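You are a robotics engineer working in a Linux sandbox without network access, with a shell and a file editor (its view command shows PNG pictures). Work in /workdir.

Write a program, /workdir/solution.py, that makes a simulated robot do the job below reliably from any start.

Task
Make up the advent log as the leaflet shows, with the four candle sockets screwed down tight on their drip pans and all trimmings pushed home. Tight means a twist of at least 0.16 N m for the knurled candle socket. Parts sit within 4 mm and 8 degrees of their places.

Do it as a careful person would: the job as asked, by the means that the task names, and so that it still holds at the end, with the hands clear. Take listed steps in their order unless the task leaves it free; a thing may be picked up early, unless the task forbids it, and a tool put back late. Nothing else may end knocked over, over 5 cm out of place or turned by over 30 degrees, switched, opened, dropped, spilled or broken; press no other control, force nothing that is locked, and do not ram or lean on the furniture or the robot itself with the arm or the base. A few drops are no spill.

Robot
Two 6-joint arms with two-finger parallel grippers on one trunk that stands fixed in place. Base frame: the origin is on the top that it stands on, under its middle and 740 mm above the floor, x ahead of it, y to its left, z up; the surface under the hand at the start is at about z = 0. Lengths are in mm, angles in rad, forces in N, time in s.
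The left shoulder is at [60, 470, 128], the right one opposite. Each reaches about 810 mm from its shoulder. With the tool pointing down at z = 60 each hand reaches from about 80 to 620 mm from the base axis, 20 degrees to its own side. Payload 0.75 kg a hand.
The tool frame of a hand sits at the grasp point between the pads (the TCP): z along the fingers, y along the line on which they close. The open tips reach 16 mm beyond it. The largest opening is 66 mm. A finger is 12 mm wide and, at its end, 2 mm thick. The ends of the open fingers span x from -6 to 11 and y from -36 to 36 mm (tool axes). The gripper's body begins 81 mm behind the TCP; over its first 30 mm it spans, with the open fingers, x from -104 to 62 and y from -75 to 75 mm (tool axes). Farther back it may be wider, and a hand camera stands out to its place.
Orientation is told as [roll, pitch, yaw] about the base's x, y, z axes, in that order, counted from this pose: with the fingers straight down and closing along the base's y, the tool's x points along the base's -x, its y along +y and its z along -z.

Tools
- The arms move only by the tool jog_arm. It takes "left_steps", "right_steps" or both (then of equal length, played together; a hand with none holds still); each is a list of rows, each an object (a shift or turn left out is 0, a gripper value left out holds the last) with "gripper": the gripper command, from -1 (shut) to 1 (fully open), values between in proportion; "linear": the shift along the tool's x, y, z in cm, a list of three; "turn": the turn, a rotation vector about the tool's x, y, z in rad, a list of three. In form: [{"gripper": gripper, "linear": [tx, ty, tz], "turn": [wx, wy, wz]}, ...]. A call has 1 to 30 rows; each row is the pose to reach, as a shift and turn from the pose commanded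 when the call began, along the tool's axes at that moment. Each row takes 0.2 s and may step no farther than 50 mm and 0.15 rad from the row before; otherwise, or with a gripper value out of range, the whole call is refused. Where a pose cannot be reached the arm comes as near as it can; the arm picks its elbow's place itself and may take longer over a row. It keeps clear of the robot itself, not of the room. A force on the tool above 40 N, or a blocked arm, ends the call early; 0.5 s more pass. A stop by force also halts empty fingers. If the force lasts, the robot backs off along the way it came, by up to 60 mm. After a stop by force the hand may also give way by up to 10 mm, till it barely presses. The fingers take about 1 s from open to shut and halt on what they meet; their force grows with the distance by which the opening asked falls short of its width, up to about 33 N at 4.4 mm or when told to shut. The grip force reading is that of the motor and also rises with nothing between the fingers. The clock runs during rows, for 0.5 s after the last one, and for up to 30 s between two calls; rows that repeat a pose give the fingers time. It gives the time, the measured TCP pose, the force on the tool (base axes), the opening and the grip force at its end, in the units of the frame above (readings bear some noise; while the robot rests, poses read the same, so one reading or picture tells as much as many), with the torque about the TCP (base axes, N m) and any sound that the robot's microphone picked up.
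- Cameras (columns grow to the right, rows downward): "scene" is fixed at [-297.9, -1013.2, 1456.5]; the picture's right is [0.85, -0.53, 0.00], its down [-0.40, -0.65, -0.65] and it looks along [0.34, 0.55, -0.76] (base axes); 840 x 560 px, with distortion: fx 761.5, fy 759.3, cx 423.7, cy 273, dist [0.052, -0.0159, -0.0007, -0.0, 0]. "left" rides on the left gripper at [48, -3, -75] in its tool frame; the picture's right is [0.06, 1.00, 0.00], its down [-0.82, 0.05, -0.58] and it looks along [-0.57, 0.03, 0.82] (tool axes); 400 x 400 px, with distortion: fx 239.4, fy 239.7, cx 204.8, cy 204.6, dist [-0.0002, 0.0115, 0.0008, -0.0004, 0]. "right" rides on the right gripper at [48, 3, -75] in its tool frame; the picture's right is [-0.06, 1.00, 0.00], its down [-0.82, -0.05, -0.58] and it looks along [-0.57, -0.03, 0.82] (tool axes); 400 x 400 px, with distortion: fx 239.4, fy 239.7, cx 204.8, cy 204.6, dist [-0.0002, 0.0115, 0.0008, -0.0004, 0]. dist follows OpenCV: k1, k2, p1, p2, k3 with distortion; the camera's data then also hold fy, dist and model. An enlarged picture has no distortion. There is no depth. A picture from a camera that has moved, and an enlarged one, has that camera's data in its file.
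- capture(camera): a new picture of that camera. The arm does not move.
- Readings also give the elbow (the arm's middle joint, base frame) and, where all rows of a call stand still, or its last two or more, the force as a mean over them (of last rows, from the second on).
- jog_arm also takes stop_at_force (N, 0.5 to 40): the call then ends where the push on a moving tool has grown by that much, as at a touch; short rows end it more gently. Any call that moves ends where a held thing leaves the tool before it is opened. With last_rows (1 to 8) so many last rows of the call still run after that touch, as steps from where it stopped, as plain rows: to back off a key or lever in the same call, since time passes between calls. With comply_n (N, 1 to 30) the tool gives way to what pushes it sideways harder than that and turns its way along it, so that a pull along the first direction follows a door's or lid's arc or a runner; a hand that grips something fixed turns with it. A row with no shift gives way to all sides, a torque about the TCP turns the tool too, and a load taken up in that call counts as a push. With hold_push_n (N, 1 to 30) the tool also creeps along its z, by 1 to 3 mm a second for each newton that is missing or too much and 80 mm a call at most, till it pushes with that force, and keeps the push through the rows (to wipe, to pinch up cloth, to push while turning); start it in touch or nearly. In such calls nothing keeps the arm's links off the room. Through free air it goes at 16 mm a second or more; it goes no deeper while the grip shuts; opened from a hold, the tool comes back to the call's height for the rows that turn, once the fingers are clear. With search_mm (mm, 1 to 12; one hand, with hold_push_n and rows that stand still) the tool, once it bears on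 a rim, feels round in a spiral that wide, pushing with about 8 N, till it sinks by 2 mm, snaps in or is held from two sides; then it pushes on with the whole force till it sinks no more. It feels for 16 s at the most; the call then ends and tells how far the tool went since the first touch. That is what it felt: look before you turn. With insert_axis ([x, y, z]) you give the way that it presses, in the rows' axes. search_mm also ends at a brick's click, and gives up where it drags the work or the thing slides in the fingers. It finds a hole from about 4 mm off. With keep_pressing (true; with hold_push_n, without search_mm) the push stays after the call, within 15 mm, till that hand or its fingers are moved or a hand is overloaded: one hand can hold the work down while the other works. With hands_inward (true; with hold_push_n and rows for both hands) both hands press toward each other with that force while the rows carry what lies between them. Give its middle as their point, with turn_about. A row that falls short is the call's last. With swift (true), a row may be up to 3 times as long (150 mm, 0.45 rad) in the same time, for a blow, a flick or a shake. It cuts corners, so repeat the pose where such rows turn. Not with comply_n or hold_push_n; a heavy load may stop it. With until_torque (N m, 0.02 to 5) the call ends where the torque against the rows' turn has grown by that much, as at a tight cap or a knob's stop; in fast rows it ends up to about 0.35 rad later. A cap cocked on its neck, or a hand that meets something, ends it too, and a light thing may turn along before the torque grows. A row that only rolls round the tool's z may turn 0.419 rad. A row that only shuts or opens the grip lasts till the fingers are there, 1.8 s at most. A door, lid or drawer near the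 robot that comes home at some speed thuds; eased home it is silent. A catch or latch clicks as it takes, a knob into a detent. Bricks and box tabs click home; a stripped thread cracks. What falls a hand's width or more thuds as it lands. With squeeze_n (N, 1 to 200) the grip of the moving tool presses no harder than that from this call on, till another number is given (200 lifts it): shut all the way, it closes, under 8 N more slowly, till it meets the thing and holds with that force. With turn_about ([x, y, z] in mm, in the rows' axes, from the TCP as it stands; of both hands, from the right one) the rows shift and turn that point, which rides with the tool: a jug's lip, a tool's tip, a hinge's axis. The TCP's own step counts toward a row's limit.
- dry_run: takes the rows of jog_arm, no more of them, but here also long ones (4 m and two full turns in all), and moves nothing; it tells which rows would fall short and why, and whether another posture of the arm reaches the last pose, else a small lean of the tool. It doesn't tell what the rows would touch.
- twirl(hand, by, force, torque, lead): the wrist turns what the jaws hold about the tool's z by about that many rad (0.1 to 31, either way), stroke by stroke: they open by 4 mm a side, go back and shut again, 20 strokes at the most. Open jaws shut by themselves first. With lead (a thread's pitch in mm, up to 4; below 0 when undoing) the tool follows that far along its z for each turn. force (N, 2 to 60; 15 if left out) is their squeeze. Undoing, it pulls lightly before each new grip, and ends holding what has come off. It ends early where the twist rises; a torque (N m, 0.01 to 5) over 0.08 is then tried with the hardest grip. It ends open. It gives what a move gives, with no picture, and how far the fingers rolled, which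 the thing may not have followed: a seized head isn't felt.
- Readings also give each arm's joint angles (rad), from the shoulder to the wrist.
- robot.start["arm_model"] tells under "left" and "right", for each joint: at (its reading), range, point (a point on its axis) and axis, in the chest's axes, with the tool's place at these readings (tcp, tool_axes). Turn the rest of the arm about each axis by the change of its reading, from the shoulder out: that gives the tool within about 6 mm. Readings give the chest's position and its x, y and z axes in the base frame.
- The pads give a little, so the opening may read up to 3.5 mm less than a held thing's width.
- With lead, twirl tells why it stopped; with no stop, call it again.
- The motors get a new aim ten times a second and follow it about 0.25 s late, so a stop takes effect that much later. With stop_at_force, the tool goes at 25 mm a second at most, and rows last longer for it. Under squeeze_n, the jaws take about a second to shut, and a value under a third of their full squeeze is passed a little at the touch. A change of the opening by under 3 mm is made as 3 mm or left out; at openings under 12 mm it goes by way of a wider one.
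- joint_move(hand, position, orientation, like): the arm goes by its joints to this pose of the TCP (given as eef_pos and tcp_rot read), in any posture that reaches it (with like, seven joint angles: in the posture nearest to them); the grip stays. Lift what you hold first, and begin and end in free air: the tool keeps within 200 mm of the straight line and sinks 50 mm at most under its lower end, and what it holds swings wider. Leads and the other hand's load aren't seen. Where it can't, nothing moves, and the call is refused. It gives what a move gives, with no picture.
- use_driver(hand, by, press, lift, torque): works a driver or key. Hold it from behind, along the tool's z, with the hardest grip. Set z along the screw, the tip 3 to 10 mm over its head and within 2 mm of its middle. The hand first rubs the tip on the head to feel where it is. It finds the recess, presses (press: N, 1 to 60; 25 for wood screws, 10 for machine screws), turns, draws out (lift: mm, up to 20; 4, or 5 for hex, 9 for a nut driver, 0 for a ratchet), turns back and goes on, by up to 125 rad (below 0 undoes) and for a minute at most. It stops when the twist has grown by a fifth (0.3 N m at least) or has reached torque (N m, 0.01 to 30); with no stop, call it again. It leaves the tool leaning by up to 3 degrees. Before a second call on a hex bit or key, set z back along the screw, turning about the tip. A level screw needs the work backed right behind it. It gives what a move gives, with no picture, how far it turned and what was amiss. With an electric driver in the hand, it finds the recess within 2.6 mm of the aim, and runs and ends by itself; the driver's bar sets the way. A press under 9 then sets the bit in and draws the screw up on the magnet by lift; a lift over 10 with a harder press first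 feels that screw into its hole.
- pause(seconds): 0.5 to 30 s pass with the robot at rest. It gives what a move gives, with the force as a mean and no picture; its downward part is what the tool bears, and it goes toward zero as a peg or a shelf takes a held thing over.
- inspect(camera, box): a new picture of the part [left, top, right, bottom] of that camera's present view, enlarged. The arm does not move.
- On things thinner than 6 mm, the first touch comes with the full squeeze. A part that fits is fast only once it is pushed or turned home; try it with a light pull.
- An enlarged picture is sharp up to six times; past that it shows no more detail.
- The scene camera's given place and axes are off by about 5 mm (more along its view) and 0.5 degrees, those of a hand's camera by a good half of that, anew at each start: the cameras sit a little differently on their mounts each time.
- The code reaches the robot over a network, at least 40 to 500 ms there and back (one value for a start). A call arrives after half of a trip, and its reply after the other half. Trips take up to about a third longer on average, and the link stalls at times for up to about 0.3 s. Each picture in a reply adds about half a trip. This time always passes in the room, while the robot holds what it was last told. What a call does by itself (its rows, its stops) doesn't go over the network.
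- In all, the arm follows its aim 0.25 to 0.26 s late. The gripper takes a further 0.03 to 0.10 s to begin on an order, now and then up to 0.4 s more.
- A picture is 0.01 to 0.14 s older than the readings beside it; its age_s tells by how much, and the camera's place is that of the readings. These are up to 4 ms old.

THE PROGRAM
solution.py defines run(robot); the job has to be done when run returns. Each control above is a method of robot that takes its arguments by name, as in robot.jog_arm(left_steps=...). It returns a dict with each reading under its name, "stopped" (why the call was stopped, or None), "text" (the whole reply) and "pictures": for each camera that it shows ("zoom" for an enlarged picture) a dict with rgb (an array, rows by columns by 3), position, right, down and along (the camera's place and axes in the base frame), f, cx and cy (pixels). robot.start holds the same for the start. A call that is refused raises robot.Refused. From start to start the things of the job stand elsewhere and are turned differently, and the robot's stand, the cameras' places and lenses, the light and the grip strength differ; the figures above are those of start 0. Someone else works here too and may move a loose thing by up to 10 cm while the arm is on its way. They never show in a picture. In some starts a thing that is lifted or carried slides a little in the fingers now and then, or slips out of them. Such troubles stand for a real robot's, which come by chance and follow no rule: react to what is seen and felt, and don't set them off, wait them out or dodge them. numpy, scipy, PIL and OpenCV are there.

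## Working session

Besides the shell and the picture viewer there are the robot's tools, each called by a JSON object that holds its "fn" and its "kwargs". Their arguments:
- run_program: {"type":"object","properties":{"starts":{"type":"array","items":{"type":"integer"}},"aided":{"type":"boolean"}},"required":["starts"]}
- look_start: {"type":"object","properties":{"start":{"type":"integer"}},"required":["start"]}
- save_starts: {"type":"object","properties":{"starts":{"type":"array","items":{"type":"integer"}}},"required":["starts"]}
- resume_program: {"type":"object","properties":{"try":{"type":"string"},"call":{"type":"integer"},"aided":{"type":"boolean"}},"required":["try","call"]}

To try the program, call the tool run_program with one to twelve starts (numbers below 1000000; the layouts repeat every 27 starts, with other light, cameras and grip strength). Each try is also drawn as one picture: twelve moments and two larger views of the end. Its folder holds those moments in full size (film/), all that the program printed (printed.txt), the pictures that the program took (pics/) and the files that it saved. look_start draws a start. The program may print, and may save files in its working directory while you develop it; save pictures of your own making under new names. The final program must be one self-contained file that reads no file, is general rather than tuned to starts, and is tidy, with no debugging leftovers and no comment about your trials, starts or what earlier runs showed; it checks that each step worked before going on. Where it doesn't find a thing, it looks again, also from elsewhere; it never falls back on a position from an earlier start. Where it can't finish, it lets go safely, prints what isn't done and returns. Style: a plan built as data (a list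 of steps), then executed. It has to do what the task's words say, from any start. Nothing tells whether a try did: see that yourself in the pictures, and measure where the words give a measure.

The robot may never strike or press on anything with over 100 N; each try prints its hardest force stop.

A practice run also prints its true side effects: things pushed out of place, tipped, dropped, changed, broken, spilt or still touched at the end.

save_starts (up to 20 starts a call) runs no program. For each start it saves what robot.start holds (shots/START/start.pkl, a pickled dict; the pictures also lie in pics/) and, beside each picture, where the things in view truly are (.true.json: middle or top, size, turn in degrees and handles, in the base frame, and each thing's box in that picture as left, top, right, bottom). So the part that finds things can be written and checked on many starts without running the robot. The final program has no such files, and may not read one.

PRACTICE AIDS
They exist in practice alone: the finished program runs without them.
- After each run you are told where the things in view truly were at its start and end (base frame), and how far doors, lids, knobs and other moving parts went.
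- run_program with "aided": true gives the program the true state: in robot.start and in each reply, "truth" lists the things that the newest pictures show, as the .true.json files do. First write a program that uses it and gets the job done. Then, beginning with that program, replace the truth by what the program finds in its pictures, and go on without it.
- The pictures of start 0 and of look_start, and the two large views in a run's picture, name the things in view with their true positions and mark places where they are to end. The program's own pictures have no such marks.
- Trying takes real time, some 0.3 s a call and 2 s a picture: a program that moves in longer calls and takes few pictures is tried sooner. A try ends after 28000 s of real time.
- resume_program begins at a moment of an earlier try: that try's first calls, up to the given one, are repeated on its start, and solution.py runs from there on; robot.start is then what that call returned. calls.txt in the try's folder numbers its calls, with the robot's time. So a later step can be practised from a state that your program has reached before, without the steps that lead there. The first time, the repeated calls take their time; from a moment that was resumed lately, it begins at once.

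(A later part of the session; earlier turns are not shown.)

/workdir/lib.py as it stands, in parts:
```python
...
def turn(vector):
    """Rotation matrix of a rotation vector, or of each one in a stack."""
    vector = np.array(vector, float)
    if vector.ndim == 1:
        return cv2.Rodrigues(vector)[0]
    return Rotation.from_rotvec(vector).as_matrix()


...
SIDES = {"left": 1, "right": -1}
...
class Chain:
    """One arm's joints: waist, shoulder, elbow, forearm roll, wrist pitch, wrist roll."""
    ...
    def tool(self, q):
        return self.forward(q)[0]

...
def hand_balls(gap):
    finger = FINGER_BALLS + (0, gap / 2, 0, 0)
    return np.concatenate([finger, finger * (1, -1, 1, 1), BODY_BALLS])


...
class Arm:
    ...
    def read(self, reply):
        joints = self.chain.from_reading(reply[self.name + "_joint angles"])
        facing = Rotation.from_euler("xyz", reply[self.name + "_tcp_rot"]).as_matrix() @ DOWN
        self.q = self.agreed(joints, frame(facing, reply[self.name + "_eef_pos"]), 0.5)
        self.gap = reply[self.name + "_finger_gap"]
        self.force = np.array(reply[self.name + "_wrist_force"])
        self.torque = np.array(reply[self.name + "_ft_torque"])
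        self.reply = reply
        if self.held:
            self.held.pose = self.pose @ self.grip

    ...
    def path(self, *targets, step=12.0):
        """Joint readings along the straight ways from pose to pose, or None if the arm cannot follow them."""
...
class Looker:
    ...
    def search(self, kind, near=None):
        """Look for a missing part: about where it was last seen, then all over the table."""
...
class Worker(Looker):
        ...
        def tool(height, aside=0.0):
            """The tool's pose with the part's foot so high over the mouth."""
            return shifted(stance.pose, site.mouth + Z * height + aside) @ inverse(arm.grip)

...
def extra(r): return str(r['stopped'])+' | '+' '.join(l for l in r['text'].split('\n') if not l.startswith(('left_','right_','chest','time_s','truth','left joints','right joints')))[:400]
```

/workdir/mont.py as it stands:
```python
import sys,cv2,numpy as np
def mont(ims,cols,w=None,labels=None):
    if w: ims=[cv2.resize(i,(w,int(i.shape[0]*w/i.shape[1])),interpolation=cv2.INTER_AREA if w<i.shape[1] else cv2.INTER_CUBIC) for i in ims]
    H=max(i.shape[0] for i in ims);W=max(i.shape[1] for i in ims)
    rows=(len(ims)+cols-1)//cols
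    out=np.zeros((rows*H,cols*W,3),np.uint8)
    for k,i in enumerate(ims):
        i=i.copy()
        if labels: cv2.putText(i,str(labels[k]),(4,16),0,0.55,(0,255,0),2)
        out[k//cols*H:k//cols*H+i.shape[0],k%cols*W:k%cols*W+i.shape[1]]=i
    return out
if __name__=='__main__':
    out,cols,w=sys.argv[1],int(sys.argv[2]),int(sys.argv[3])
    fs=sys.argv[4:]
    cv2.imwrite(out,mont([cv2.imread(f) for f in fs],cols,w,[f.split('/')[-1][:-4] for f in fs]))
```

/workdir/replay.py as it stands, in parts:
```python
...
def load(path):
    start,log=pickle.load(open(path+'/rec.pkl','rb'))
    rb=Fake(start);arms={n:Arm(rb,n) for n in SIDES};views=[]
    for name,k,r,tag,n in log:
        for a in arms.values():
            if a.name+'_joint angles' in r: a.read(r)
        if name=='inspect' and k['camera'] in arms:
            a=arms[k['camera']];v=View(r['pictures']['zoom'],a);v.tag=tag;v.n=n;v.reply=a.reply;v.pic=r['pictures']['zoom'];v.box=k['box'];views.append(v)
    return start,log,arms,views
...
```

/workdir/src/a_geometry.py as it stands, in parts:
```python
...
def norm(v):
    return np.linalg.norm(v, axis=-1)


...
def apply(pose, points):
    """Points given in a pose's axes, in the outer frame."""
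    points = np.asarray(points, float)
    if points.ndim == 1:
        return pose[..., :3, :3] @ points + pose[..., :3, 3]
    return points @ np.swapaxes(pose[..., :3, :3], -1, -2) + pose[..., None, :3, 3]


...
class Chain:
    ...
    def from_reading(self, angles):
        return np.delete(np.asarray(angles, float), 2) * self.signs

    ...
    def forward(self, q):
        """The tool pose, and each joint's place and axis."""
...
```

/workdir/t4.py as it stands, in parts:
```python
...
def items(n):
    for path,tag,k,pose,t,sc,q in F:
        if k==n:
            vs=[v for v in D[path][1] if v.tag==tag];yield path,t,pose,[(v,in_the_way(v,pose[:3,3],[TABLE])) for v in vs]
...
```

```bash
cd /workdir && show(){ awk -v a=$2 -v b=$3 '$1>=a && $1<=b' runs/$1/log.txt | grep -v " reg \|stroke\|  over\|roll stop" | cut -c1-${4:-175}; }; for r in 021_start0 021_start2 021_start4 021_start7; do grep -B4 "TROUBLE the fingers missed the socket\|TROUBLE the left arm did not follow\|force on the tool passed" runs/$r/log.txt | cut -c1-170; echo; done | head -70
```

```text
613 1236s  sight socket [190.2 402.5  13.6] t87 q0.33 -> socket [190.3 402.2  12.8] t91 q0.51
613 1236s  hop left pitch 90 w 27 cost 1.1 [240.  169.3   0. ] 1.5707963267948966 
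618 1244s   pre [ 0.1  0.  -0.1] q 0.55 bias -1.0
622 1251s   grip miss [-0.2  0.5 26.7] gap 0.0 of 27.4 F [ 0.7 -1.6 -6.3]
622 1251s  TROUBLE the fingers missed the socket

121 220s   probe [0. 0. 0.] [ 1.1  1.3 -6.3] F [-4.  -4.4  1.6] gap 53.3
122 222s   deeper [ 1.5  1.2 -8.7] F [-2.1 -2.2  6.5] gap 53.3
129 232s    reg [0. 0.] 0.00 [[[0.6, 0.5], [-0.4, 0.0]], [[-0.4, -0.1]]]
129 232s   observe drip pan [ 381.7 -139.9   46.5] t9 q0.44 foot change [-0.8 -1.2 -0.1] axis change 8.8 at [ 0.8  0.  -7.9]
133 241s  TROUBLE the left arm stopped (left hand): the force on the tool passed its limit at 47 N (the readings are from after the stop); the commanded pose is now the m
--
652 1289s  found socket [193.5 469.2  14.1] t90 q0.30
656 1298s  sight socket [193.5 469.2  14.1] t90 q0.30 -> socket [193.9 468.4  12.6] t90 q0.47
656 1298s  hop left pitch 82 w 27 cost 1.5 [240.   89.5   0. ] 1.5707963267948966 
660 1305s   pre [ 0.1  0.5 -0.7] q 0.53 bias -1.0
661 1307s  TROUBLE the left arm did not follow

476 813s  sight socket [183.1 428.9  17.5] t114 q0.34 -> socket [183.3 429.   16.8] t110 q0.50
476 813s  hop left pitch 112 w 16 cost 2.3 [240.   98.3   0. ] 1.5707963267948966 
481 819s   pre [-0.1  0.1 -0.9] q 0.53 bias -0.5
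485 824s   grip miss [-0.5  0.2  0.5] gap 24.8 of 16.2 F [ 1.7 -0.3 -0.1]
485 824s  TROUBLE the fingers missed the socket
494 835s  sight socket [183.3 429.   17.3] t110 q0.50 -> socket [183.1 428.2  17.3] t111 q0.50
494 835s  hop left pitch 112 w 27 cost 2.4 [240.   98.3   0. ] 1.5707963267948966 
499 842s   pre [-0.2  0.5 -0.1] q 0.55 bias -0.0
501 847s  TROUBLE the left arm did not follow
510 859s  sight socket [183.1 428.2  17.3] t111 q0.50 -> socket [183.  428.4  17.4] t111 q0.51
510 859s  hop left pitch 105 w 16 cost 2.5 [240.   98.3   0. ] 1.5707963267948966 
514 865s   pre [-0.3  0.2 -0.4] q 0.55 bias 0.5
518 870s   grip miss [-10.3 -12.7  25.8] gap 0.0 of 16.2 F [ 1.2 -2.3 -5.8]
518 870s  TROUBLE the fingers missed the socket

641 1066s JOB socket 6.7 150.0
645 1070s  sight socket [170.7 301.   13.7] t85 q0.26 -> socket [171.5 300.7  12.9] t89 q0.46
645 1070s  hop left pitch 45 w 27 cost 0.9 [318.7 138.4  35.7] 0.0 
649 1076s   pre [-0.9 -0.1 -1.1] q 0.33 bias -0.5
651 1078s  TROUBLE the left arm did not follow
659 1090s  sight socket [171.5 300.7  13.4] t89 q0.46 -> socket [171.6 300.4  12.7] t90 q0.52
659 1090s  hop left pitch 30 w 27 cost 1.0 [318.7 138.4  35.7] 0.0 
661 1092s REFUSED joint_move it found no way there; nothing moved
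664 1099s   pre [ 0.   0.6 -0.8] q 0.39 bias -1.0
666 1104s  TROUBLE the left arm did not follow
674 1116s  sight socket [171.6 300.4  13.7] t90 q0.52 -> socket [171.7 300.4  12.7] t90 q0.51
674 1116s  hop left pitch -68 w 27 cost 1.1 [318.7 138.4  35.7] 0.0 
678 1122s   pre [ 0.1 -0.3 -0.5] q 0.57 bias -1.0
682 1127s   grip miss [-5.4  3.4  9.8] gap 0.0 of 27.4 F [-0.9  1.3  0.2]
682 1127s  TROUBLE the fingers missed the socket
```

```bash
cd /workdir && python3 - <<'EOF'
from replay import *
import glob,collections,re
out=[]
for r in sorted(glob.glob('runs/021_*')):
    start,log=pickle.load(open(r+'/rec.pkl','rb'));ch={n:Chain(n,start) for n in SIDES};prev=start
    for name,k,rep,tag,n in log:
        if isinstance(rep,str): out.append((r,n,name,tag,rep,k,prev));continue
        e=extra(rep)
        if name in('jog_arm','joint_move'):
            if e.strip()!='None |': out.append((r,n,name,tag,e,k,rep))
            prev=rep
    pickle.dump((start,[(a,b,({x:y for x,y in c.items() if x not in('pictures','truth')} if isinstance(c,dict) else c),d,e) for a,b,c,d,e in log]),open(r+'/light.pkl','wb'))
c=collections.Counter(re.sub(r'[-\d.]+','#',o[4])[:230] for o in out)
for k,v in c.most_common(30): print(v,k)
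EOF
```

```text
2633 None | stops so far: #, the hardest at # N
50 it found no way there; nothing moved
26 None | right hand out of reach, approached as far as the arm can: row # (row #: the arm would meet the robot's body; short by # mm and # rad)
15 None | left hand out of reach, approached as far as the arm can: row # (row #: the arm would meet the robot's body; short by # mm and # rad)
12 stopped in row # (left hand): the torque grew by the amount asked; the commanded pose is now the measured one | stopped in row # (left hand): the torque grew by the amount asked; the commanded pose is now the measured one
7 stopped in row # (right hand): the torque grew by the amount asked; the commanded pose is now the measured one | stopped in row # (right hand): the torque grew by the amount asked; the commanded pose is now the measured one
4 stopped in row # (right hand): the held thing left the tool; the commanded pose is now the measured one | stopped in row # (right hand): the held thing left the tool; the commanded pose is now the measured one
3 None | left hand out of reach, approached as far as the arm can: row # (row #: the arm would meet the robot's body; short by # mm and # rad) stops so far: #, the hardest at # N
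2 stopped in row # (right hand): the force on the tool changed by as much as was asked; the commanded pose now lies on the row's line, as far along as the tool got | stopped in row # (right hand): the force on the tool changed by as
2 stopped in row # (right hand): the torque grew by the amount asked; the commanded pose is now the measured one | stops so far: #, the hardest at # N stopped in row # (right hand): the torque grew by the amount asked; the commanded
2 stopped in row # (left hand): the torque grew by the amount asked; the commanded pose is now the measured one | stops so far: #, the hardest at # N stopped in row # (left hand): the torque grew by the amount asked; the commanded p
2 None | heard: thud stops so far: #, the hardest at # N
1 stopped (left hand): the force on the tool passed its limit at # N (the readings are from after the stop); the commanded pose is now the measured one | stops so far: #, the hardest at # N stopped (left hand): the force on the tool
1 stopped (right hand): the force on the tool passed its limit at # N (the readings are from after the stop); the commanded pose is now the measured one | stops so far: #, the hardest at # N stopped (right hand): the force on the to
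1 stopped in row # (left hand): the force on the tool passed its limit at # N (the readings are from after the stop); the commanded pose is now the measured one | stops so far: #, the hardest at # N stopped in row # (left hand): the
```

```bash
cd /workdir && cat src/b_solids.py | sed -n 60,110p; sed -n '/^class Chain/,$p' src/a_geometry.py; python3 - <<'EOF'
from replay import *
import glob,re
for r in sorted(glob.glob('runs/021_*')):
    start,log=pickle.load(open(r+'/light.pkl','rb'));ch={n:Chain(n,start) for n in SIDES}
    for name,k,rep,tag,n in log:
        if isinstance(rep,dict) and "robot's body" in rep['text']:
            a='left' if 'left hand out' in rep['text'] else 'right';c=ch[a];q=c.from_reading(rep[a+'_joint angles']);T,P,A=c.forward(q)
            cam=apply(T,(48,0,-75))
            print(r[-7:],n,a[0],tag[:12],'q',q,'tcp',T[:3,3].round(),'cam',cam.round(),re.search('short by[^)]*',rep['text'])[0][9:])
EOF
```

```text
FINGER_BALLS = finger_balls()
BODY_BALLS = np.concatenate([fill(*box) for box in BODY_BOXES])
FINGERS = [Solid([(x, side * y, z) for z, *sizes in FINGER_SECTIONS for x in sizes[:2] for y in sizes[2:]])
           for side in (1, -1)]
BODY = [block(low, high) for low, high, _ in BODY_BOXES]
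FOREARM = Solid(rings([(-40, 36), (340, 36)], 8))
FINGER_SIDES = np.repeat([1, -1, 0], [len(FINGER_BALLS), len(FINGER_BALLS), len(BODY_BALLS)])


def hand_balls(gap):
    finger = FINGER_BALLS + (0, gap / 2, 0, 0)
    return np.concatenate([finger, finger * (1, -1, 1, 1), BODY_BALLS])


def finger_solids(tool, gap):
    return [finger.at(tool @ frame(position=Y * side * gap / 2)) for finger, side in zip(FINGERS, (1, -1))]


def clearance(points, radii, solids, limit=30.0):
    """The least gap between each set of balls and the solids, up to a limit."""
    gaps = np.full(points.shape[:-2], limit).reshape(-1)
    radii = np.broadcast_to(radii, points.shape[:-1]).ravel()
    count, points = points.shape[-2], points.reshape(-1, 3)
    bottoms = points[:, 2] - radii - limit
    for solid in solids:
        near = np.flatnonzero(bottoms < solid.high[2])
        for k in (1, 0):
            middle, half = (solid.high[k] + solid.low[k]) / 2, (solid.high[k] - solid.low[k]) / 2
            near = near[np.abs(points[near, k] - middle) < half + radii[near] + limit]
        if len(near):
            np.minimum.at(gaps, near // count, solid.distance(points[near]) - radii[near])
    return gaps


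def hidden(points, eyes, solids, margin=0.0):
    points, eyes = np.broadcast_arrays(points, eyes)
    low, high = np.minimum(points, eyes).min(0), np.maximum(points, eyes).max(0)
    result = np.zeros(len(points), bool)
    for solid in solids:
        if np.all(solid.low - margin < high) and np.all(solid.high + margin > low):
            result |= solid.hides(points, eyes, margin)
    return result


def camera_pose(eye, target, top, raised=0.0):
    """A camera at `eye` that shows `target` so many rad above the picture's middle."""
    along = unit(np.subtract(target, eye))
    down = -unit(top - along * np.sum(along * top, -1)[..., None])
    return frame(np.stack([np.cross(down, along), down, along], -1) @ turn(X * -raised), eye)
class Chain:
    """One arm's joints: waist, shoulder, elbow, forearm roll, wrist pitch, wrist roll."""

    def __init__(self, name, start):
        model = start["arm_model"][name]
        self.shoulder = np.round(np.add(start["chest position"], model["point"][1]))
        self.footing = np.eye(3)
        self.signs = np.where(np.equal(JOINT_AXES, 2), -SIDES[name], 1)
        limits = np.delete(np.array(model["range"]), 2, 0) * self.signs[:, None]
        self.low, self.high = limits.min(1), limits.max(1)

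    def from_reading(self, angles):
        return np.delete(np.asarray(angles, float), 2) * self.signs

    def to_reading(self, q):
        return np.insert(q * self.signs, 2, 0.0)

    def forward(self, q):
        """The tool pose, and each joint's place and axis."""
        q = np.asarray(q, float)
        rotation = np.broadcast_to(self.footing, q.shape[:-1] + (3, 3))
        place, places, axes = self.shoulder, [], []
        for j, k in enumerate(JOINT_AXES):
            place = place + rotation @ LINKS[j]
            places.append(place)
            axes.append(rotation[..., k])
            a, b = (k + 1) % 3, (k + 2) % 3
            cos, sin = np.cos(q[..., j, None]), np.sin(q[..., j, None])
            old, rotation = rotation, rotation.copy()
            rotation[..., a] = cos * old[..., a] + sin * old[..., b]
            rotation[..., b] = cos * old[..., b] - sin * old[..., a]
        tool = frame(rotation, place + rotation[..., 2] * TOOL_LENGTH)
        return tool, np.stack(places, -2), np.stack(axes, -2)

    def tool(self, q):
        return self.forward(q)[0]

    def solve(self, tool, like=None):
        """Joint angles for tool poses, with the wrist as in `like`; NaN beyond reach."""
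        rotation = self.footing.T @ tool[..., :3, :3]
        wrist = (tool[..., :3, 3] - self.shoulder) @ self.footing - rotation[..., 2] * (LINKS[5, 2] + TOOL_LENGTH)
        upper, fore = norm(LINKS[2]), LINKS[3, 2] + LINKS[4, 2]
        crook = math.atan2(LINKS[2, 0], LINKS[2, 2])
        cos = (norm(wrist) ** 2 - upper ** 2 - fore ** 2) / (2 * upper * fore)
        bend = np.arccos(np.where(np.abs(cos) < 1, cos, np.nan))
        waist = np.arctan2(wrist[..., 1], wrist[..., 0])
        lean = (np.arctan2(norm(wrist[..., :2]), wrist[..., 2])
                - np.arctan2(fore * np.sin(bend), upper + fore * np.cos(bend)))
        cw, sw, cp, sp = np.cos(waist), np.sin(waist), np.cos(lean + bend), np.sin(lean + bend)
        forearm = np.stack([np.stack([cw * cp, sw * cp, -sp], -1), np.stack([-sw, cw, 0 * cw], -1),
                            np.stack([cw * sp, sw * sp, cp], -1)], -2)
        m = forearm @ rotation
        roll = np.arctan2(m[..., 1, 2], m[..., 0, 2])
        flip = np.where(np.cos(roll - (0 if like is None else like[..., 3])) < 0, -1, 1)
        return np.stack([waist, lean - crook, bend + crook,
                         np.arctan2(flip * m[..., 1, 2], flip * m[..., 0, 2]),
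                         flip * np.arccos(np.clip(m[..., 2, 2], -1, 1)),
                         np.arctan2(flip * m[..., 2, 1], -flip * m[..., 2, 0])], -1)

    def load(self, q):
        """The torque that gravity puts on each joint (N m)."""
        _, places, axes = self.forward(q)
        centres = (places[..., 1:, :] + places[..., [2, 3, 4, 5, 5], :]) / 2
        torque = np.zeros(np.shape(q))
        for link, mass in enumerate(LINK_MASSES):
            lever = centres[..., link, None, :] - places[..., :link + 2, :]
            axis = axes[..., :link + 2, :]
            moment = axis[..., 1] * lever[..., 0] - axis[..., 0] * lever[..., 1]
            torque[..., :link + 2] += moment * mass * 9.81e-3
        return torque

    def within_limits(self, q, spare):
        return np.all((q > self.low + spare) & (q < self.high - spare), -1)
_start0 619 l pick socket q [-0.45 -0.55  2.72 -0.03  0.94  0.32] tcp [190. 402.  44.] cam [154. 437. 118.] 5.0 mm and 0.0 rad
_start0 620 l pick socket q [-0.45 -0.54  2.73 -0.03  0.94  0.33] tcp [189. 402.  44.] cam [154. 437. 117.] 4.0 mm and 0.0 rad
_start0 1270 r pick poinset q [ 0.67 -0.65  2.63  0.04  1.14  0.49] tcp [ 169. -373.   84.] cam [ 122. -384.  159.] 5.0 mm and 0.0 rad
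_start0 1271 r pick poinset q [ 0.68 -0.65  2.63  0.04  1.13  0.5 ] tcp [ 169. -373.   83.] cam [ 122. -384.  158.] 7.0 mm and 0.0 rad
_start0 1279 r pick poinset q [ 1.41 -0.68  2.65 -0.34  1.3   1.09] tcp [ 143. -370.   95.] cam [  78. -378.  156.] 5.0 mm and 0.0 rad
_start0 1281 r pick poinset q [ 1.38 -0.68  2.65 -0.34  1.3   1.08] tcp [ 145. -371.   95.] cam [  80. -379.  155.] 7.0 mm and 0.017 rad
_start0 1291 r pick poinset q [ 0.6  -0.47  2.62  0.1   1.09  0.41] tcp [ 173. -371.   61.] cam [ 136. -379.  141.] 6.0 mm and 0.0 rad
_start0 1292 r pick poinset q [ 0.6  -0.46  2.62  0.1   1.09  0.41] tcp [ 173. -371.   60.] cam [ 136. -379.  140.] 4.0 mm and 0.0 rad
_start0 1321 r pick poinset q [ 1.68 -0.54  2.65 -0.44  1.38  1.35] tcp [ 133. -364.   90.] cam [  60. -371.  141.] 12.0 mm and 0.0 rad
_start0 1323 r pick poinset q [ 1.65 -0.54  2.66 -0.46  1.36  1.33] tcp [ 138. -367.   88.] cam [  65. -373.  139.] 7.0 mm and 0.0 rad
_start0 1334 r pick poinset q [ 0.73 -0.26  2.54  0.04  1.15 -2.53] tcp [ 168. -364.   47.] cam [ 232. -348.  107.] 4.0 mm and 0.0 rad
_start0 1406 r pick poinset q [ 1.69 -0.51  2.64 -0.45  1.38  1.4 ] tcp [ 132. -361.   90.] cam [  58. -365.  140.] 9.0 mm and 0.0 rad
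_start0 1408 r pick poinset q [ 1.67 -0.51  2.65 -0.46  1.37  1.4 ] tcp [ 136. -363.   88.] cam [  62. -367.  137.] 13.0 mm and 0.0 rad
_start0 1416 r pick poinset q [ 0.88 -0.81  2.63 -0.07  1.21  0.84] tcp [ 158. -372.  106.] cam [ 101. -379.  175.] 9.0 mm and 0.0 rad
_start0 1418 r pick poinset q [ 0.86 -0.81  2.63 -0.07  1.2   0.82] tcp [ 160. -373.  105.] cam [ 103. -379.  173.] 15.0 mm and 0.0 rad
_start0 1428 r pick poinset q [ 0.61 -0.49  2.58  0.1   1.14  0.54] tcp [ 175. -366.   72.] cam [ 137. -369.  153.] 10.0 mm and 0.0 rad
_start0 1429 r pick poinset q [ 0.61 -0.49  2.58  0.11  1.15  0.53] tcp [ 174. -366.   74.] cam [ 136. -370.  154.] 5.0 mm and 0.0 rad
_start0 1437 r pick poinset q [ 1.67 -0.55  2.65 -0.45  1.37  1.33] tcp [ 136. -366.   90.] cam [  63. -373.  141.] 12.0 mm and 0.0 rad
_start0 1439 r pick poinset q [ 1.64 -0.55  2.67 -0.47  1.36  1.31] tcp [ 142. -369.   87.] cam [  69. -376.  138.] 10.0 mm and 0.0 rad
_start0 1450 r pick poinset q [ 0.73 -0.27  2.54  0.04  1.15 -2.52] tcp [ 168. -364.   48.] cam [ 231. -348.  108.] 6.0 mm and 0.0 rad
_start0 1482 r pick poinset q [ 0.95 -0.25  2.56 -0.14  1.15 -2.32] tcp [ 165. -367.   43.] cam [ 217. -334.  108.] 4.0 mm and 0.0 rad
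_start0 1498 r pick poinset q [ 0.61 -0.47  2.69  0.07  0.98  0.24] tcp [ 172. -377.   43.] cam [ 133. -394.  121.] 7.0 mm and 0.0 rad
start11 1609 r pick tree q [ 0.29 -0.44  2.76  0.55  0.76  1.59] tcp [ 205. -353.   36.] cam [ 208. -337.  124.] 4.0 mm and 0.0 rad
start11 1625 r pick tree q [ 1.26 -0.39  2.82 -0.89  0.8   0.68] tcp [ 214. -351.   37.] cam [ 159. -392.   92.] 3.0 mm and 0.0 rad
_start2 659 l pick socket q [-0.44 -0.69  2.65  0.17  1.24 -0.9 ] tcp [186. 446.  88.] cam [139. 416. 158.] 5.0 mm and 0.0 rad
_start2 661 l pick socket q [-0.44 -0.69  2.65  0.17  1.23 -0.9 ] tcp [186. 446.  87.] cam [139. 416. 157.] 6.0 mm and 0.0 rad
_start2 675 l pick socket q [ 0.35 -0.29  2.66 -0.31  1.03  0.14] tcp [207. 469.  30.] cam [172. 476. 112.] 5.0 mm and 0.0 rad
_start4 473 l sight socket q [-1.45 -0.18  2.45  0.36  1.61 -0.09] tcp [144. 370. 104.] cam [114. 356. 186.] 5.0 mm and 0.017 rad
_start4 498 l pick socket q [-1.18 -0.4   2.58  0.37  1.36 -1.08] tcp [168. 392.  82.] cam [107. 371. 144.] 6.0 mm and 0.0 rad
_start4 500 l pick socket q [-1.18 -0.4   2.58  0.37  1.36 -1.08] tcp [168. 393.  82.] cam [107. 371. 143.] 7.0 mm and 0.0 rad
_start4 501 l pick socket q [-1.18 -0.4   2.58  0.36  1.36 -1.09] tcp [168. 393.  82.] cam [107. 370. 143.] 6.0 mm and 0.0 rad
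_start4 515 l pick socket q [-1.17 -0.37  2.71  0.51  1.16 -1.17] tcp [185. 404.  50.] cam [118. 388. 106.] 9.0 mm and 0.0 rad
_start4 516 l pick socket q [-1.17 -0.37  2.71  0.51  1.16 -1.17] tcp [185. 404.  50.] cam [118. 388. 106.] 4.0 mm and 0.0 rad
_start7 650 l pick socket q [-1.99 -0.29  2.75  0.79  1.08 -2.44] tcp [125. 305.  49.] cam [ 40. 314.  75.] 12.0 mm and 0.0 rad
_start7 651 l pick socket q [-2.06 -0.33  2.73  0.73  1.16 -2.42] tcp [114. 313.  58.] cam [ 29. 322.  83.] 5.0 mm and 0.0 rad
_start7 662 l pick socket q [-2.17  0.05  2.61  0.76  1.34 -2.52] tcp [108. 303.  52.] cam [ 19. 309.  53.] 1.0 mm and 0.052 rad
_start7 663 l pick socket q [-2.17  0.05  2.61  0.76  1.33 -2.52] tcp [107. 303.  52.] cam [ 19. 309.  53.] 13.0 mm and 0.035 rad
_start7 665 l pick socket q [-2.1   0.04  2.61  0.78  1.31 -2.48] tcp [119. 302.  51.] cam [ 31. 306.  53.] 4.0 mm and 0.0 rad
_start7 666 l pick socket q [-2.03  0.02  2.63  0.82  1.28 -2.46] tcp [133. 303.  50.] cam [ 44. 306.  53.] 5.0 mm and 0.0 rad
_start7 680 l pick socket q [-1.43 -0.36  2.74  0.55  0.72  1.38] tcp [154. 300.  28.] cam [172. 302. 115.] 7.0 mm and 0.0 rad
_start7 1783 r pick poinset q [ 1.38 -0.61  2.85 -0.65  0.8   1.26] tcp [ 174. -338.   46.] cam [ 104. -370.   91.] 5.0 mm and 0.0 rad
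_start7 1799 r pick poinset q [ 1.41 -0.6   2.85 -0.65  0.82  1.29] tcp [ 171. -338.   46.] cam [ 101. -369.   91.] 5.0 mm and 0.0 rad
_start7 2469 r pick poinset q [ 1.5  -0.55  2.83 -0.73  0.89  1.22] tcp [ 173. -337.   48.] cam [ 105. -374.   92.] 5.0 mm and 0.0 rad
_start7 2581 r pick poinset q [ 1.66 -0.39  2.81 -0.84  0.99  1.72] tcp [ 173. -332.   47.] cam [  93. -355.   79.] 6.0 mm and 0.0 rad
```

View /workdir/runs/021_start4/film.png

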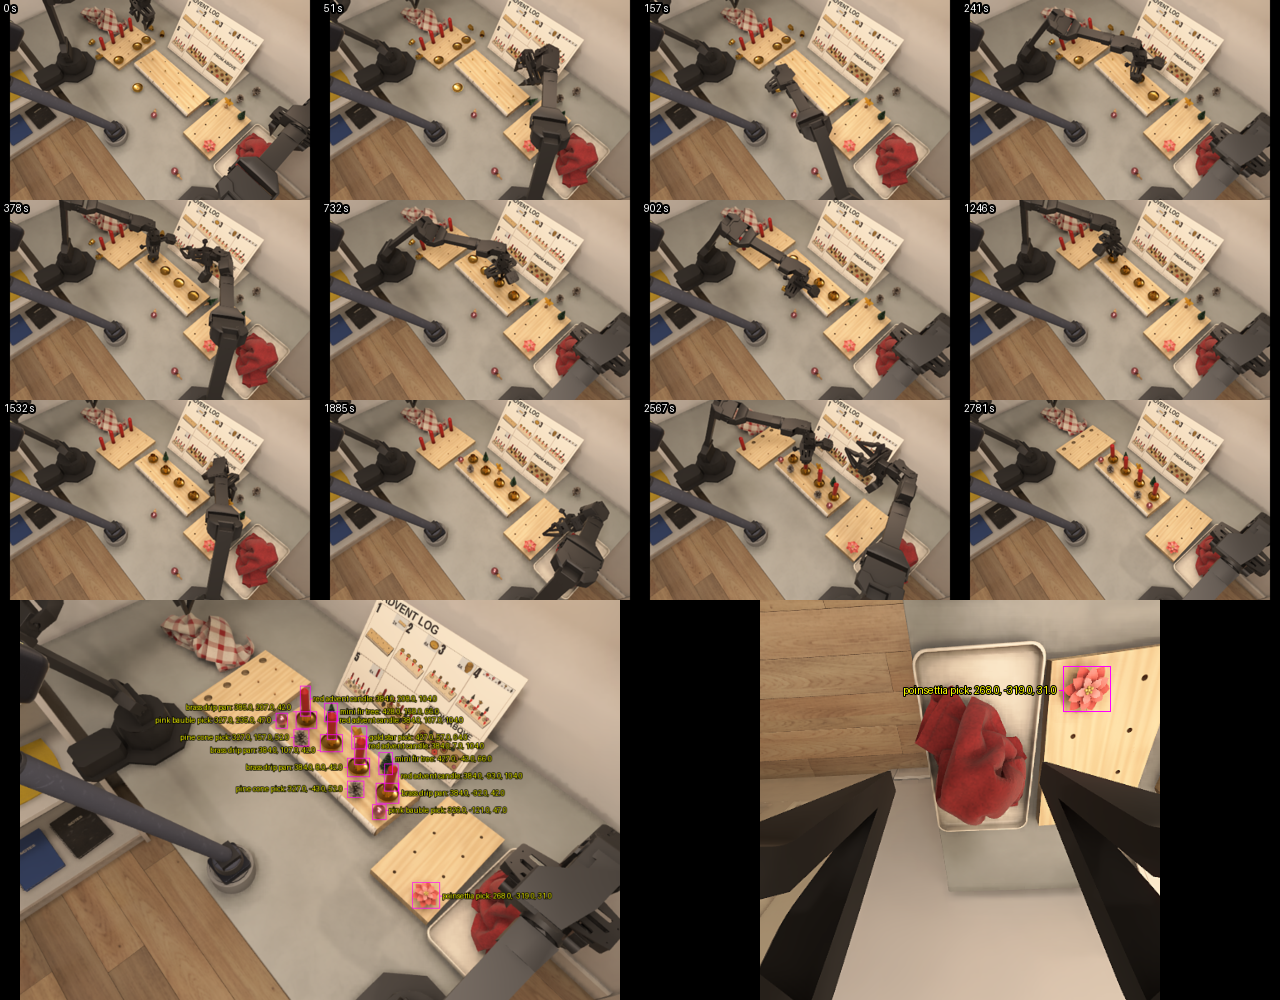

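```bash
cd /workdir && sed -n 35,60p src/b_solids.py; grep -n "^LINKS\|^TOOL_LENGTH" -A1 src/a_geometry.py; python3 - <<'EOF'
from replay import *
import glob,re
B=[];G=[]
for r in sorted(glob.glob('runs/021_*')):
    start,log=pickle.load(open(r+'/light.pkl','rb'));ch={n:Chain(n,start) for n in SIDES}
    for name,k,rep,tag,n in log:
        if isinstance(rep,dict) and 'left_joint angles' in rep and name in('jog_arm','joint_move'):
            a=k.get('hand') or ('left' if 'left_steps' in k else 'right');c=ch[a];q=c.from_reading(rep[a+'_joint angles'])
            (B if "robot's body" in rep['text'] else G).append(np.r_[q,SIDES[a],rep[a+'_finger_gap']])
B=np.array(B);G=np.array(G);c=ch['left'];pickle.dump((B,G,c),open('self.pkl','wb'))
print(c.low,c.high,len(B),len(G))
def segd(a,b,c,d):
    t=np.linspace(0,1,25)[:,None];P=a[:,None]+t*(b-a)[:,None];u=(d-c)[:,None];s=np.clip(((P-c[:,None])*u).sum(-1)/(u*u).sum(-1),0,1)
    return norm(P-c[:,None]-s[...,None]*u).min(1)
def feats(Q):
    T,P,A=c.forward(Q[:,:6]);sh=P[:,1];base=sh*(1,1,0);tcp=T[:,:3,3];w=P[:,4];body=apply(T,(0,0,-81))
    return np.c_[segd(w,tcp,base,sh),segd(w,body,base,sh),segd(w,body,sh,P[:,2]),segd(P[:,3],w,base,sh),norm(w-sh),norm(tcp-sh),norm((tcp-sh)[:,:2])]
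fb=feats(B);fg=feats(G)
print(fb.round()[::2]);print(np.percentile(fg,[0,.2,1,3],axis=0).round())
EOF
```

```text
    angles = np.linspace(0, 2 * np.pi, count, endpoint=False)
    return np.concatenate([np.stack([r * np.cos(angles), r * np.sin(angles), np.full(count, float(z))], 1)
                           for z, r in profile])


def fill(low, high, radius):
    """Balls (x, y, z, radius) that fill a box."""
    axes = [np.linspace(a + radius, b - radius, max(2, math.ceil((b - a) / radius / 1.6))) if b - a > 2.01 * radius
            else [(a + b) / 2] for a, b in zip(low, high)]
    return np.array([[*centre, 1.1 * radius] for centre in itertools.product(*axes)])


FINGER_SECTIONS = np.array([[16, -3, 9, 0, 2.5], [-40, -28, 26, 4, 23], [-53, -33, 28, 5, 25], [-78, -25, 20, 5, 25]])
BODY_BOXES = (((-32, -75, -100), (14, 75, -76), 12), ((-40, -22, -225), (22, 22, -98), 22),
              ((-115, -32, -135), (-50, 32, -90), 16), ((14, -10, -95), (62, 10, -73), 10))


def finger_balls():
    balls, z = [], 16.0
    while z > -70:
        left, right, inner, outer = (np.interp(-z, -FINGER_SECTIONS[:, 0], column) for column in FINGER_SECTIONS.T[1:])
        radius = max((outer - inner) / 2, 1.6)
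        balls.append(fill((left, inner, z - 2 * radius), (right, inner + 2 * radius, z), radius))
        z -= 1.5 * radius
    return np.concatenate(balls)

103:LINKS = np.array([[0, 0, 0], [0, 0, 0], [59.55, 0, 300], [0, 0, 200], [0, 0, 100], [0, 0, 104.8]])
104:TOOL_LENGTH = 95.0
105-LINK_MASSES = (0.8, 0.32, 0.41, 0.12, 0.55)
[-3.05 -1.82  0.03 -3.05 -1.83 -3.05] [3.05 1.22 3.11 3.05 2.2  3.05] 44 10571
[[144. 144. 144. 176. 183. 169. 147.]
 [145. 149. 149. 199. 210. 153. 146.]
 [128. 135. 135. 195. 205. 134. 130.]
 [151. 159. 159. 202. 214. 165. 151.]
 [128. 134. 134. 194. 205. 134. 128.]
 [151. 174. 174. 219. 235. 171. 151.]
 [130. 137. 137. 195. 205. 137. 131.]
 [135. 141. 141. 198. 209. 141. 139.]
 [154. 163. 163. 210. 224. 163. 154.]
 [127. 132. 132. 190. 199. 136. 130.]
 [147. 170. 170. 215. 230. 170. 147.]
 [159. 159. 159. 167. 172. 208. 186.]
 [128. 135. 135. 195. 205. 134. 128.]
 [147. 158. 160. 193. 203. 176. 147.]
 [133. 149. 149. 210. 223. 141. 133.]
 [133. 149. 149. 209. 223. 140. 133.]
 [140. 141. 142. 180. 187. 162. 141.]
 [150. 150. 150. 174. 180. 180. 166.]
 [169. 172. 175. 204. 216. 189. 173.]
 [174. 174. 177. 198. 209. 199. 182.]
 [134. 134. 134. 144. 147. 192. 174.]
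 [136. 136. 136. 148. 151. 192. 174.]]
[[102. 125. 121. 123. 125. 102.  32.]
 [110. 136. 136. 153. 157. 110.  56.]
 [137. 156. 153. 183. 191. 148. 143.]
 [162. 182. 178. 215. 230. 177. 167.]]
```

```bash
cd /workdir && python3 - <<'EOF'
from replay import *
B,G,c=pickle.load(open('self.pkl','rb'))
np.set_printoptions(precision=0)
def feats(Q):
    T,P,A=c.forward(Q[:,:6]);out=[]
    for q,t,p in zip(Q,T,P):
        b=hand_balls(q[7]);W=apply(t,b[:,:3]);r=b[:,3];sh=p[1]
        W0=(W-sh*(1,1,0))
        # waist frame
        Ww=W0@turn(Z*q[0]);up=(W-sh)@(turn(Z*q[0])@turn(Y*q[1]))
        def box(Pt,lo,hi): return norm(np.maximum(np.maximum(np.array(lo)-Pt,Pt-np.array(hi)),0))-r
        d1=np.hypot(np.maximum(norm(W0[:,:2])-75,0),np.maximum(W0[:,2]-150,0))-r
        d2=box(W0,(-102,-102,0),(102,102,20))
        d3=box(Ww,(-35,-60,60),(35,60,160))
        d4=box(up,(-25,-45,-25),(25,45,310))
        d5=box(W0,(-65,-65,0),(65,65,75))
        out.append([d.min() for d in(d1,d2,d3,d4,d5)]+[*b[d1.argmin(),:3],*W0[d1.argmin()]])
    return np.array(out)
fb=feats(B);print(fb[::2]);near=G[norm((c.tool(G[:,:6])[:,:3,3]-c.shoulder)[:,:2])<220];fg=feats(near);print(len(near));print(np.percentile(fg[:,:5],[0,2,5,10,20],axis=0))
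EOF
```

```text
[[  10.   11.   49.   50.   27.   52.    0.  -85.   91.  -30.  128.]
 [  22.   47.   53.   63.   37.   52.    0.  -83.   58.   85.  167.]
 [   7.   54.   26.   36.   30.   17.  -45.  -51.   70.   61.  152.]
 [  30.   25.   66.   74.   38.   52.    0.  -83.   73.   90.  149.]
 [   4.   46.   20.   33.   24.   17.  -45.  -51.   54.   72.  148.]
 [  23.   17.   45.   62.   35.  -99.   16. -106.   39.  100.  175.]
 [   6.   45.   22.   34.   25.   17.  -45.  -51.   54.   74.  146.]
 [   8.   67.   40.   47.   33.   17.  -45.  -51.   80.   48.  151.]
 [  34.   38.   72.   75.   37.   17.  -47.  -65.  107.   55.  140.]
 [   6.   41.   18.   33.   30.   17.  -47.  -65.   55.   70.  159.]
 [  15.   20.   43.   59.   33.  -99.   16. -106.   20.  104.  162.]
 [  18.   28.   47.   49.   26.  -20.  -63.  -88.   78.   73.  111.]
 [   9.   55.   37.   46.   41.   17.   36.  -65.   94.   -9.  156.]
 [  24.   23.   59.   64.   48.   52.    0.  -83.  109.    7.  120.]
 [  24.   37.   53.   58.   37.   52.    0.  -83.   42. -102.  150.]
 [  25.   37.   52.   57.   37.   52.    0.  -83.   42. -102.  150.]
 [  12.   17.   43.   54.   30.   52.    0.  -83.   51.  -84.  112.]
 [  -1.   38.   22.   32.   39.    2.   63.  -88.    1.  -88.  122.]
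 [  23.   45.   52.   62.   43.    2.   63.  -88.  -24. -109.  110.]
 [  25.   44.   51.   63.   47.    2.   63.  -88.    2. -113.  111.]
 [  17.   31.   45.   54.   27.   52.    0.  -85.   36.   97.   98.]
 [  14.   39.   49.   53.   24.   52.    0.  -85.   37.   93.   99.]]
1584
[[-0. -2. 18. 33. 22.]
 [ 9. 20. 31. 43. 33.]
 [17. 28. 41. 51. 38.]
 [27. 40. 52. 62. 48.]
 [44. 71. 68. 82. 66.]]
```

```bash
cd /workdir && cat > show.sh <<'EOF'
#!/bin/bash
awk -v a=$2 -v b=$3 '$1>=a && $1<=b' /workdir/runs/$1/log.txt | grep -v " reg \|stroke\|  over\|roll stop" | cut -c1-${4:-175}
EOF
chmod +x show.sh; cat > tr.py <<'EOF'
"tr.py run lo hi: calls with poses"
from replay import *
import os
np.set_printoptions(precision=2)
r='runs/'+sys.argv[1]
if not os.path.exists(r+'/light.pkl'):
    start,log=pickle.load(open(r+'/rec.pkl','rb'));pickle.dump((start,[(a,b,({x:y for x,y in c.items() if x not in('pictures','truth')} if isinstance(c,dict) else c),d,e) for a,b,c,d,e in log]),open(r+'/light.pkl','wb'))
start,log=pickle.load(open(r+'/light.pkl','rb'));ch={n:Chain(n,start) for n in SIDES}
for name,k,rep,tag,n in log:
    if int(sys.argv[2])<=n<=int(sys.argv[3]):
        if isinstance(rep,str): print(n,name,'REFUSED');continue
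        if name in('inspect','capture'): print(n,name,tag);continue
        a=k.get('hand') or ('left' if 'left_steps' in k else 'right');q=ch[a].from_reading(rep[a+'_joint angles'])
        print(n,name[:5],a[0],len(k.get(a+'_steps',[])),np.round(rep[a+'_eef_pos']).astype(int),q,'F',np.round(rep[a+'_wrist_force']).astype(int),'g',rep[a+'_finger_gap'],re.sub(r'stops so far.*? N|None \|','',extra(rep))[:90] if (re:=__import__('re')) else '')
EOF
python3 tr.py 021_start2 129 136; grep -n "58 N" runs/021_start9/log.txt | cut -c1-60; n=$(grep "58 N" runs/021_start9/log.txt | cut -d' ' -f1); ./show.sh 021_start9 $((n-40)) $((n+25)); python3 tr.py 021_start9 $((n-4)) $((n+2))
```

```text
129 inspect observe drip pan
130 jog_a r 1 [ 386 -136   61] [ 0.79  0.3   1.77  0.04  0.79 -0.04] F [-3 -3 -2] g 53.3  
131 jog_a r 1 [ 386 -136   61] [ 0.79  0.3   1.76  0.04  0.79 -0.04] F [-4 -4 -3] g 65.9  
132 jog_a r 11 [ 375 -148  120] [ 0.78  0.18  1.74  0.04  0.94 -0.04] F [ 0  0 -5] g 65.9  
133 joint l 0 [ 279 -100  256] [-1.41  0.53  0.96  0.79  1.13 -2.35] F [ 0  3 -2] g 65.9 stopped (left hand): the force on the tool passed its limit at 47 N (the readings are from
134 joint l 0 [417 267 299] [-0.69  0.    1.39  0.35  1.49 -1.18] F [ 7 -6  4] g 65.9  
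135 joint l 0 [251 464 303] [ 0.04 -0.52  1.81 -0.08  1.85 -0.  ] F [ 5 -1  4] g 65.9  
136 joint r 0 [ 254 -470  303] [-0.02 -0.52  1.81  0.02  1.83 -0.05] F [5 1 5] g 65.9  
242:859 1334s  TROUBLE the right arm stopped (right hand): t
490:2440 3364s   press stopped stopped in row 4 (left hand):bash: 859
2440: arithmetic syntax error in expression (error token is "2440")
```

```bash
cd /workdir && python3 tr.py 021_start2 122 128; ./show.sh 021_start9 800 890; python3 tr.py 021_start9 852 862; ./show.sh 021_start9 2425 2450
```

```text
122 jog_a r 4 [ 385 -136   60] [ 0.79  0.3   1.77  0.04  0.78 -0.04] F [-2 -2  6] g 53.3  
123 jog_a r 1 [ 385 -137   60] [ 0.79  0.3   1.77  0.04  0.78 -0.04] F [-4 -3 -3] g 53.3  
124 joint l 0 [390  27 159] [-0.79  0.27  1.98  0.86 -0.56  1.79] F [ 0 -1  3] g 65.9  
125 inspect observe drip pan
126 joint l 0 [388  26 209] [-0.79  0.18  1.92  1.09 -0.48  1.52] F [ 1  0 -5] g 65.9  
127 joint l 0 [273 -66 381] [-1.42  0.32  0.98  0.81  1.09 -2.34] F [-1 11 -8] g 65.9  
128 joint l 0 [ 283 -119  120] [-1.41  0.77  0.96  0.8   1.1  -2.33] F [-1 14 -2] g 65.9  
807 1249s  found socket [ 638.3 -350.9   13.8] t85 q0.20
811 1253s  sight socket [ 638.3 -350.9   13.8] t85 q0.20 -> socket [ 640.8 -351.2    5.3] t88 q0.14
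819 1260s  found socket [ 638.3 -351.     4.5] t88 q0.19
819 1260s JOB tree 50 100
823 1264s  sight tree [ 470.7 -204.1   14.1] t105 q0.32 -> tree [ 471.4 -203.3   14. ] t104 q0.37
823 1264s  hop right pitch -82 w 15 cost 4.8 [324.   12.7  24.9] 0.0 
827 1271s   pre [0.5 0.7 0.1] q 0.39 bias 0.0
831 1276s   grip miss [0.2 1.1 0.3] gap 13.5 of 14.8 F [-4.2 -2.3  0.1]
832 1279s   lifted [ 0.   0.8 25.3] gap 13.5 F [-0.7  0.4 -5.3]
835 1282s REFUSED joint_move it found no way there; nothing moved
844 1306s   observe tree [325.8  11.8 103.1] t1 q0.27 foot change [ 0.5 -0.8 -0.4] axis change 0.6 at [ 0.9 -0.5 13.2]
848 1319s   probe [0. 0. 0.] [-1.  -0.3 -7.9] F [ -0.3 -12.4   4. ] gap 13.5
849 1321s   deeper [-1.3 -0.6 -9.3] F [-0.2 -7.5  6.7] gap 13.5
854 1326s   observe tree [322.9  12.4  82.4] t4 q0.35 foot change [-4.  -0.9  1.7] axis change 3.9 at [-5.  -1.2 -7.4]
859 1334s  TROUBLE the right arm stopped (right hand): the force on the tool passed its limit at 58 N (the readings are from after the stop); the commanded pose is now the mea
867 1346s  sight tree [324.   12.7  78.9] t0 q0.37 -> tree [328.8   5.1  70.9] t0 q0.32
867 1346s  hop left pitch 0 w 32 cost 0.2 [423.7 113.   18.3] 0.0 final
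872 1352s   pre [ 2.7 -0.3 -1.4] q 0.41 bias 0.0
876 1358s   grip miss [ 0.4 -0.9 -0.7] gap 30.2 of 32.0 F [-5.9 10.1 -0.8]
877 1360s   lifted [ 0.1 -0.1 23.8] gap 30.2 F [-0.9  2.8 -4.9]
888 1375s   observe tree [422.5 113.6 111.9] t2 q0.21 foot change [-2.3 -0.3  5.7] axis change 1.7 at [-7.8  5.8 21.6]
852 inspect observe tree
853 joint l 0 [384  80 151] [-0.55  0.43  1.54 -1.07  1.24 -1.76] F [10 -5 -1] g 41.2  
854 inspect observe tree
855 jog_a r 1 [316   9  51] [ 1.45  0.97  1.19 -1.38  1.59  2.17] F [ 0  0 -2] g 13.5  
856 jog_a r 1 [316   9  51] [ 1.45  0.97  1.19 -1.38  1.59  2.17] F [-1  0 -1] g 28.5  
857 jog_a r 11 [258  22  57] [ 1.56  0.99  1.13 -1.32  1.69  2.14] F [  1 -14   3] g 28.5  
858 joint l 0 [255 465 303] [ 0.01 -0.52  1.81 -0.03  1.83  0.03] F [6 0 4] g 41.2  
859 joint r 0 [362 -96 124] [ 1.25  0.7   1.26 -1.03  1.72  1.67] F [ -4 -11   1] g 28.5 stopped (right hand): the force on the tool passed its limit at 58 N (the readings are fro
860 jog_a r 1 [363 -94 124] [ 1.25  0.7   1.26 -1.04  1.72  1.67] F [-1 -5  2] g 28.5  
861 jog_a r 1 [363 -94 124] [ 1.25  0.7   1.26 -1.04  1.72  1.67] F [0 0 0] g 42.5  
862 jog_a r 11 [321 -57 138] [ 1.35  0.78  1.07 -1.03  1.85  1.62] F [ -3 -15   0] g 42.5  
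2431 3353s   probe [0. 0. 0.] [ 0.1  0.2 -9.6] F [ 12.3 -18.7   0.3] gap 19.5
2432 3354s   deeper [  0.    0.3 -12.6] F [ 12.1 -16.9   1.2] gap 19.5
2436 3358s    pan q 0.41 [ 0.9  1.9 -0.2]
2436 3358s    pan q 0.40 [ 0.7  1.2 -0.4]
2436 3358s   observe candle [ 388.6 -143.6  118.9] t0 q0.49 foot change [ 0.2 -0.9  0.2] axis change 0.6 at [ -0.3   0.5 -12.6]
2437 3360s   press 8 [-1.2  4.1  4.3] F [ 4.  -4.9  5.3] gap 19.5 
2438 3361s   press 8.0 [-1.3  4.1  4.3] F [ 4.1 -6.3  7.4] gap 19.5 
2439 3363s   press 15.0 [-1.1  3.8  3.7] F [ 11.4 -19.9  17. ] gap 19.5 
2440 3364s   press stopped stopped in row 4 (left hand): the force on the tool passed its limit at 40 N (the readings are from after the stop); the commanded pose is now the m
2450 3379s  sight candle [ 389.1 -144.3  111.5] t0 q0.27 -> candle [ 390. -142.  112.] t0 q0.58
2450 3379s  home? [0.9 2.2 0.5] tilt 0.0
2450 3379s JOB candle 6.7 -50.0
```

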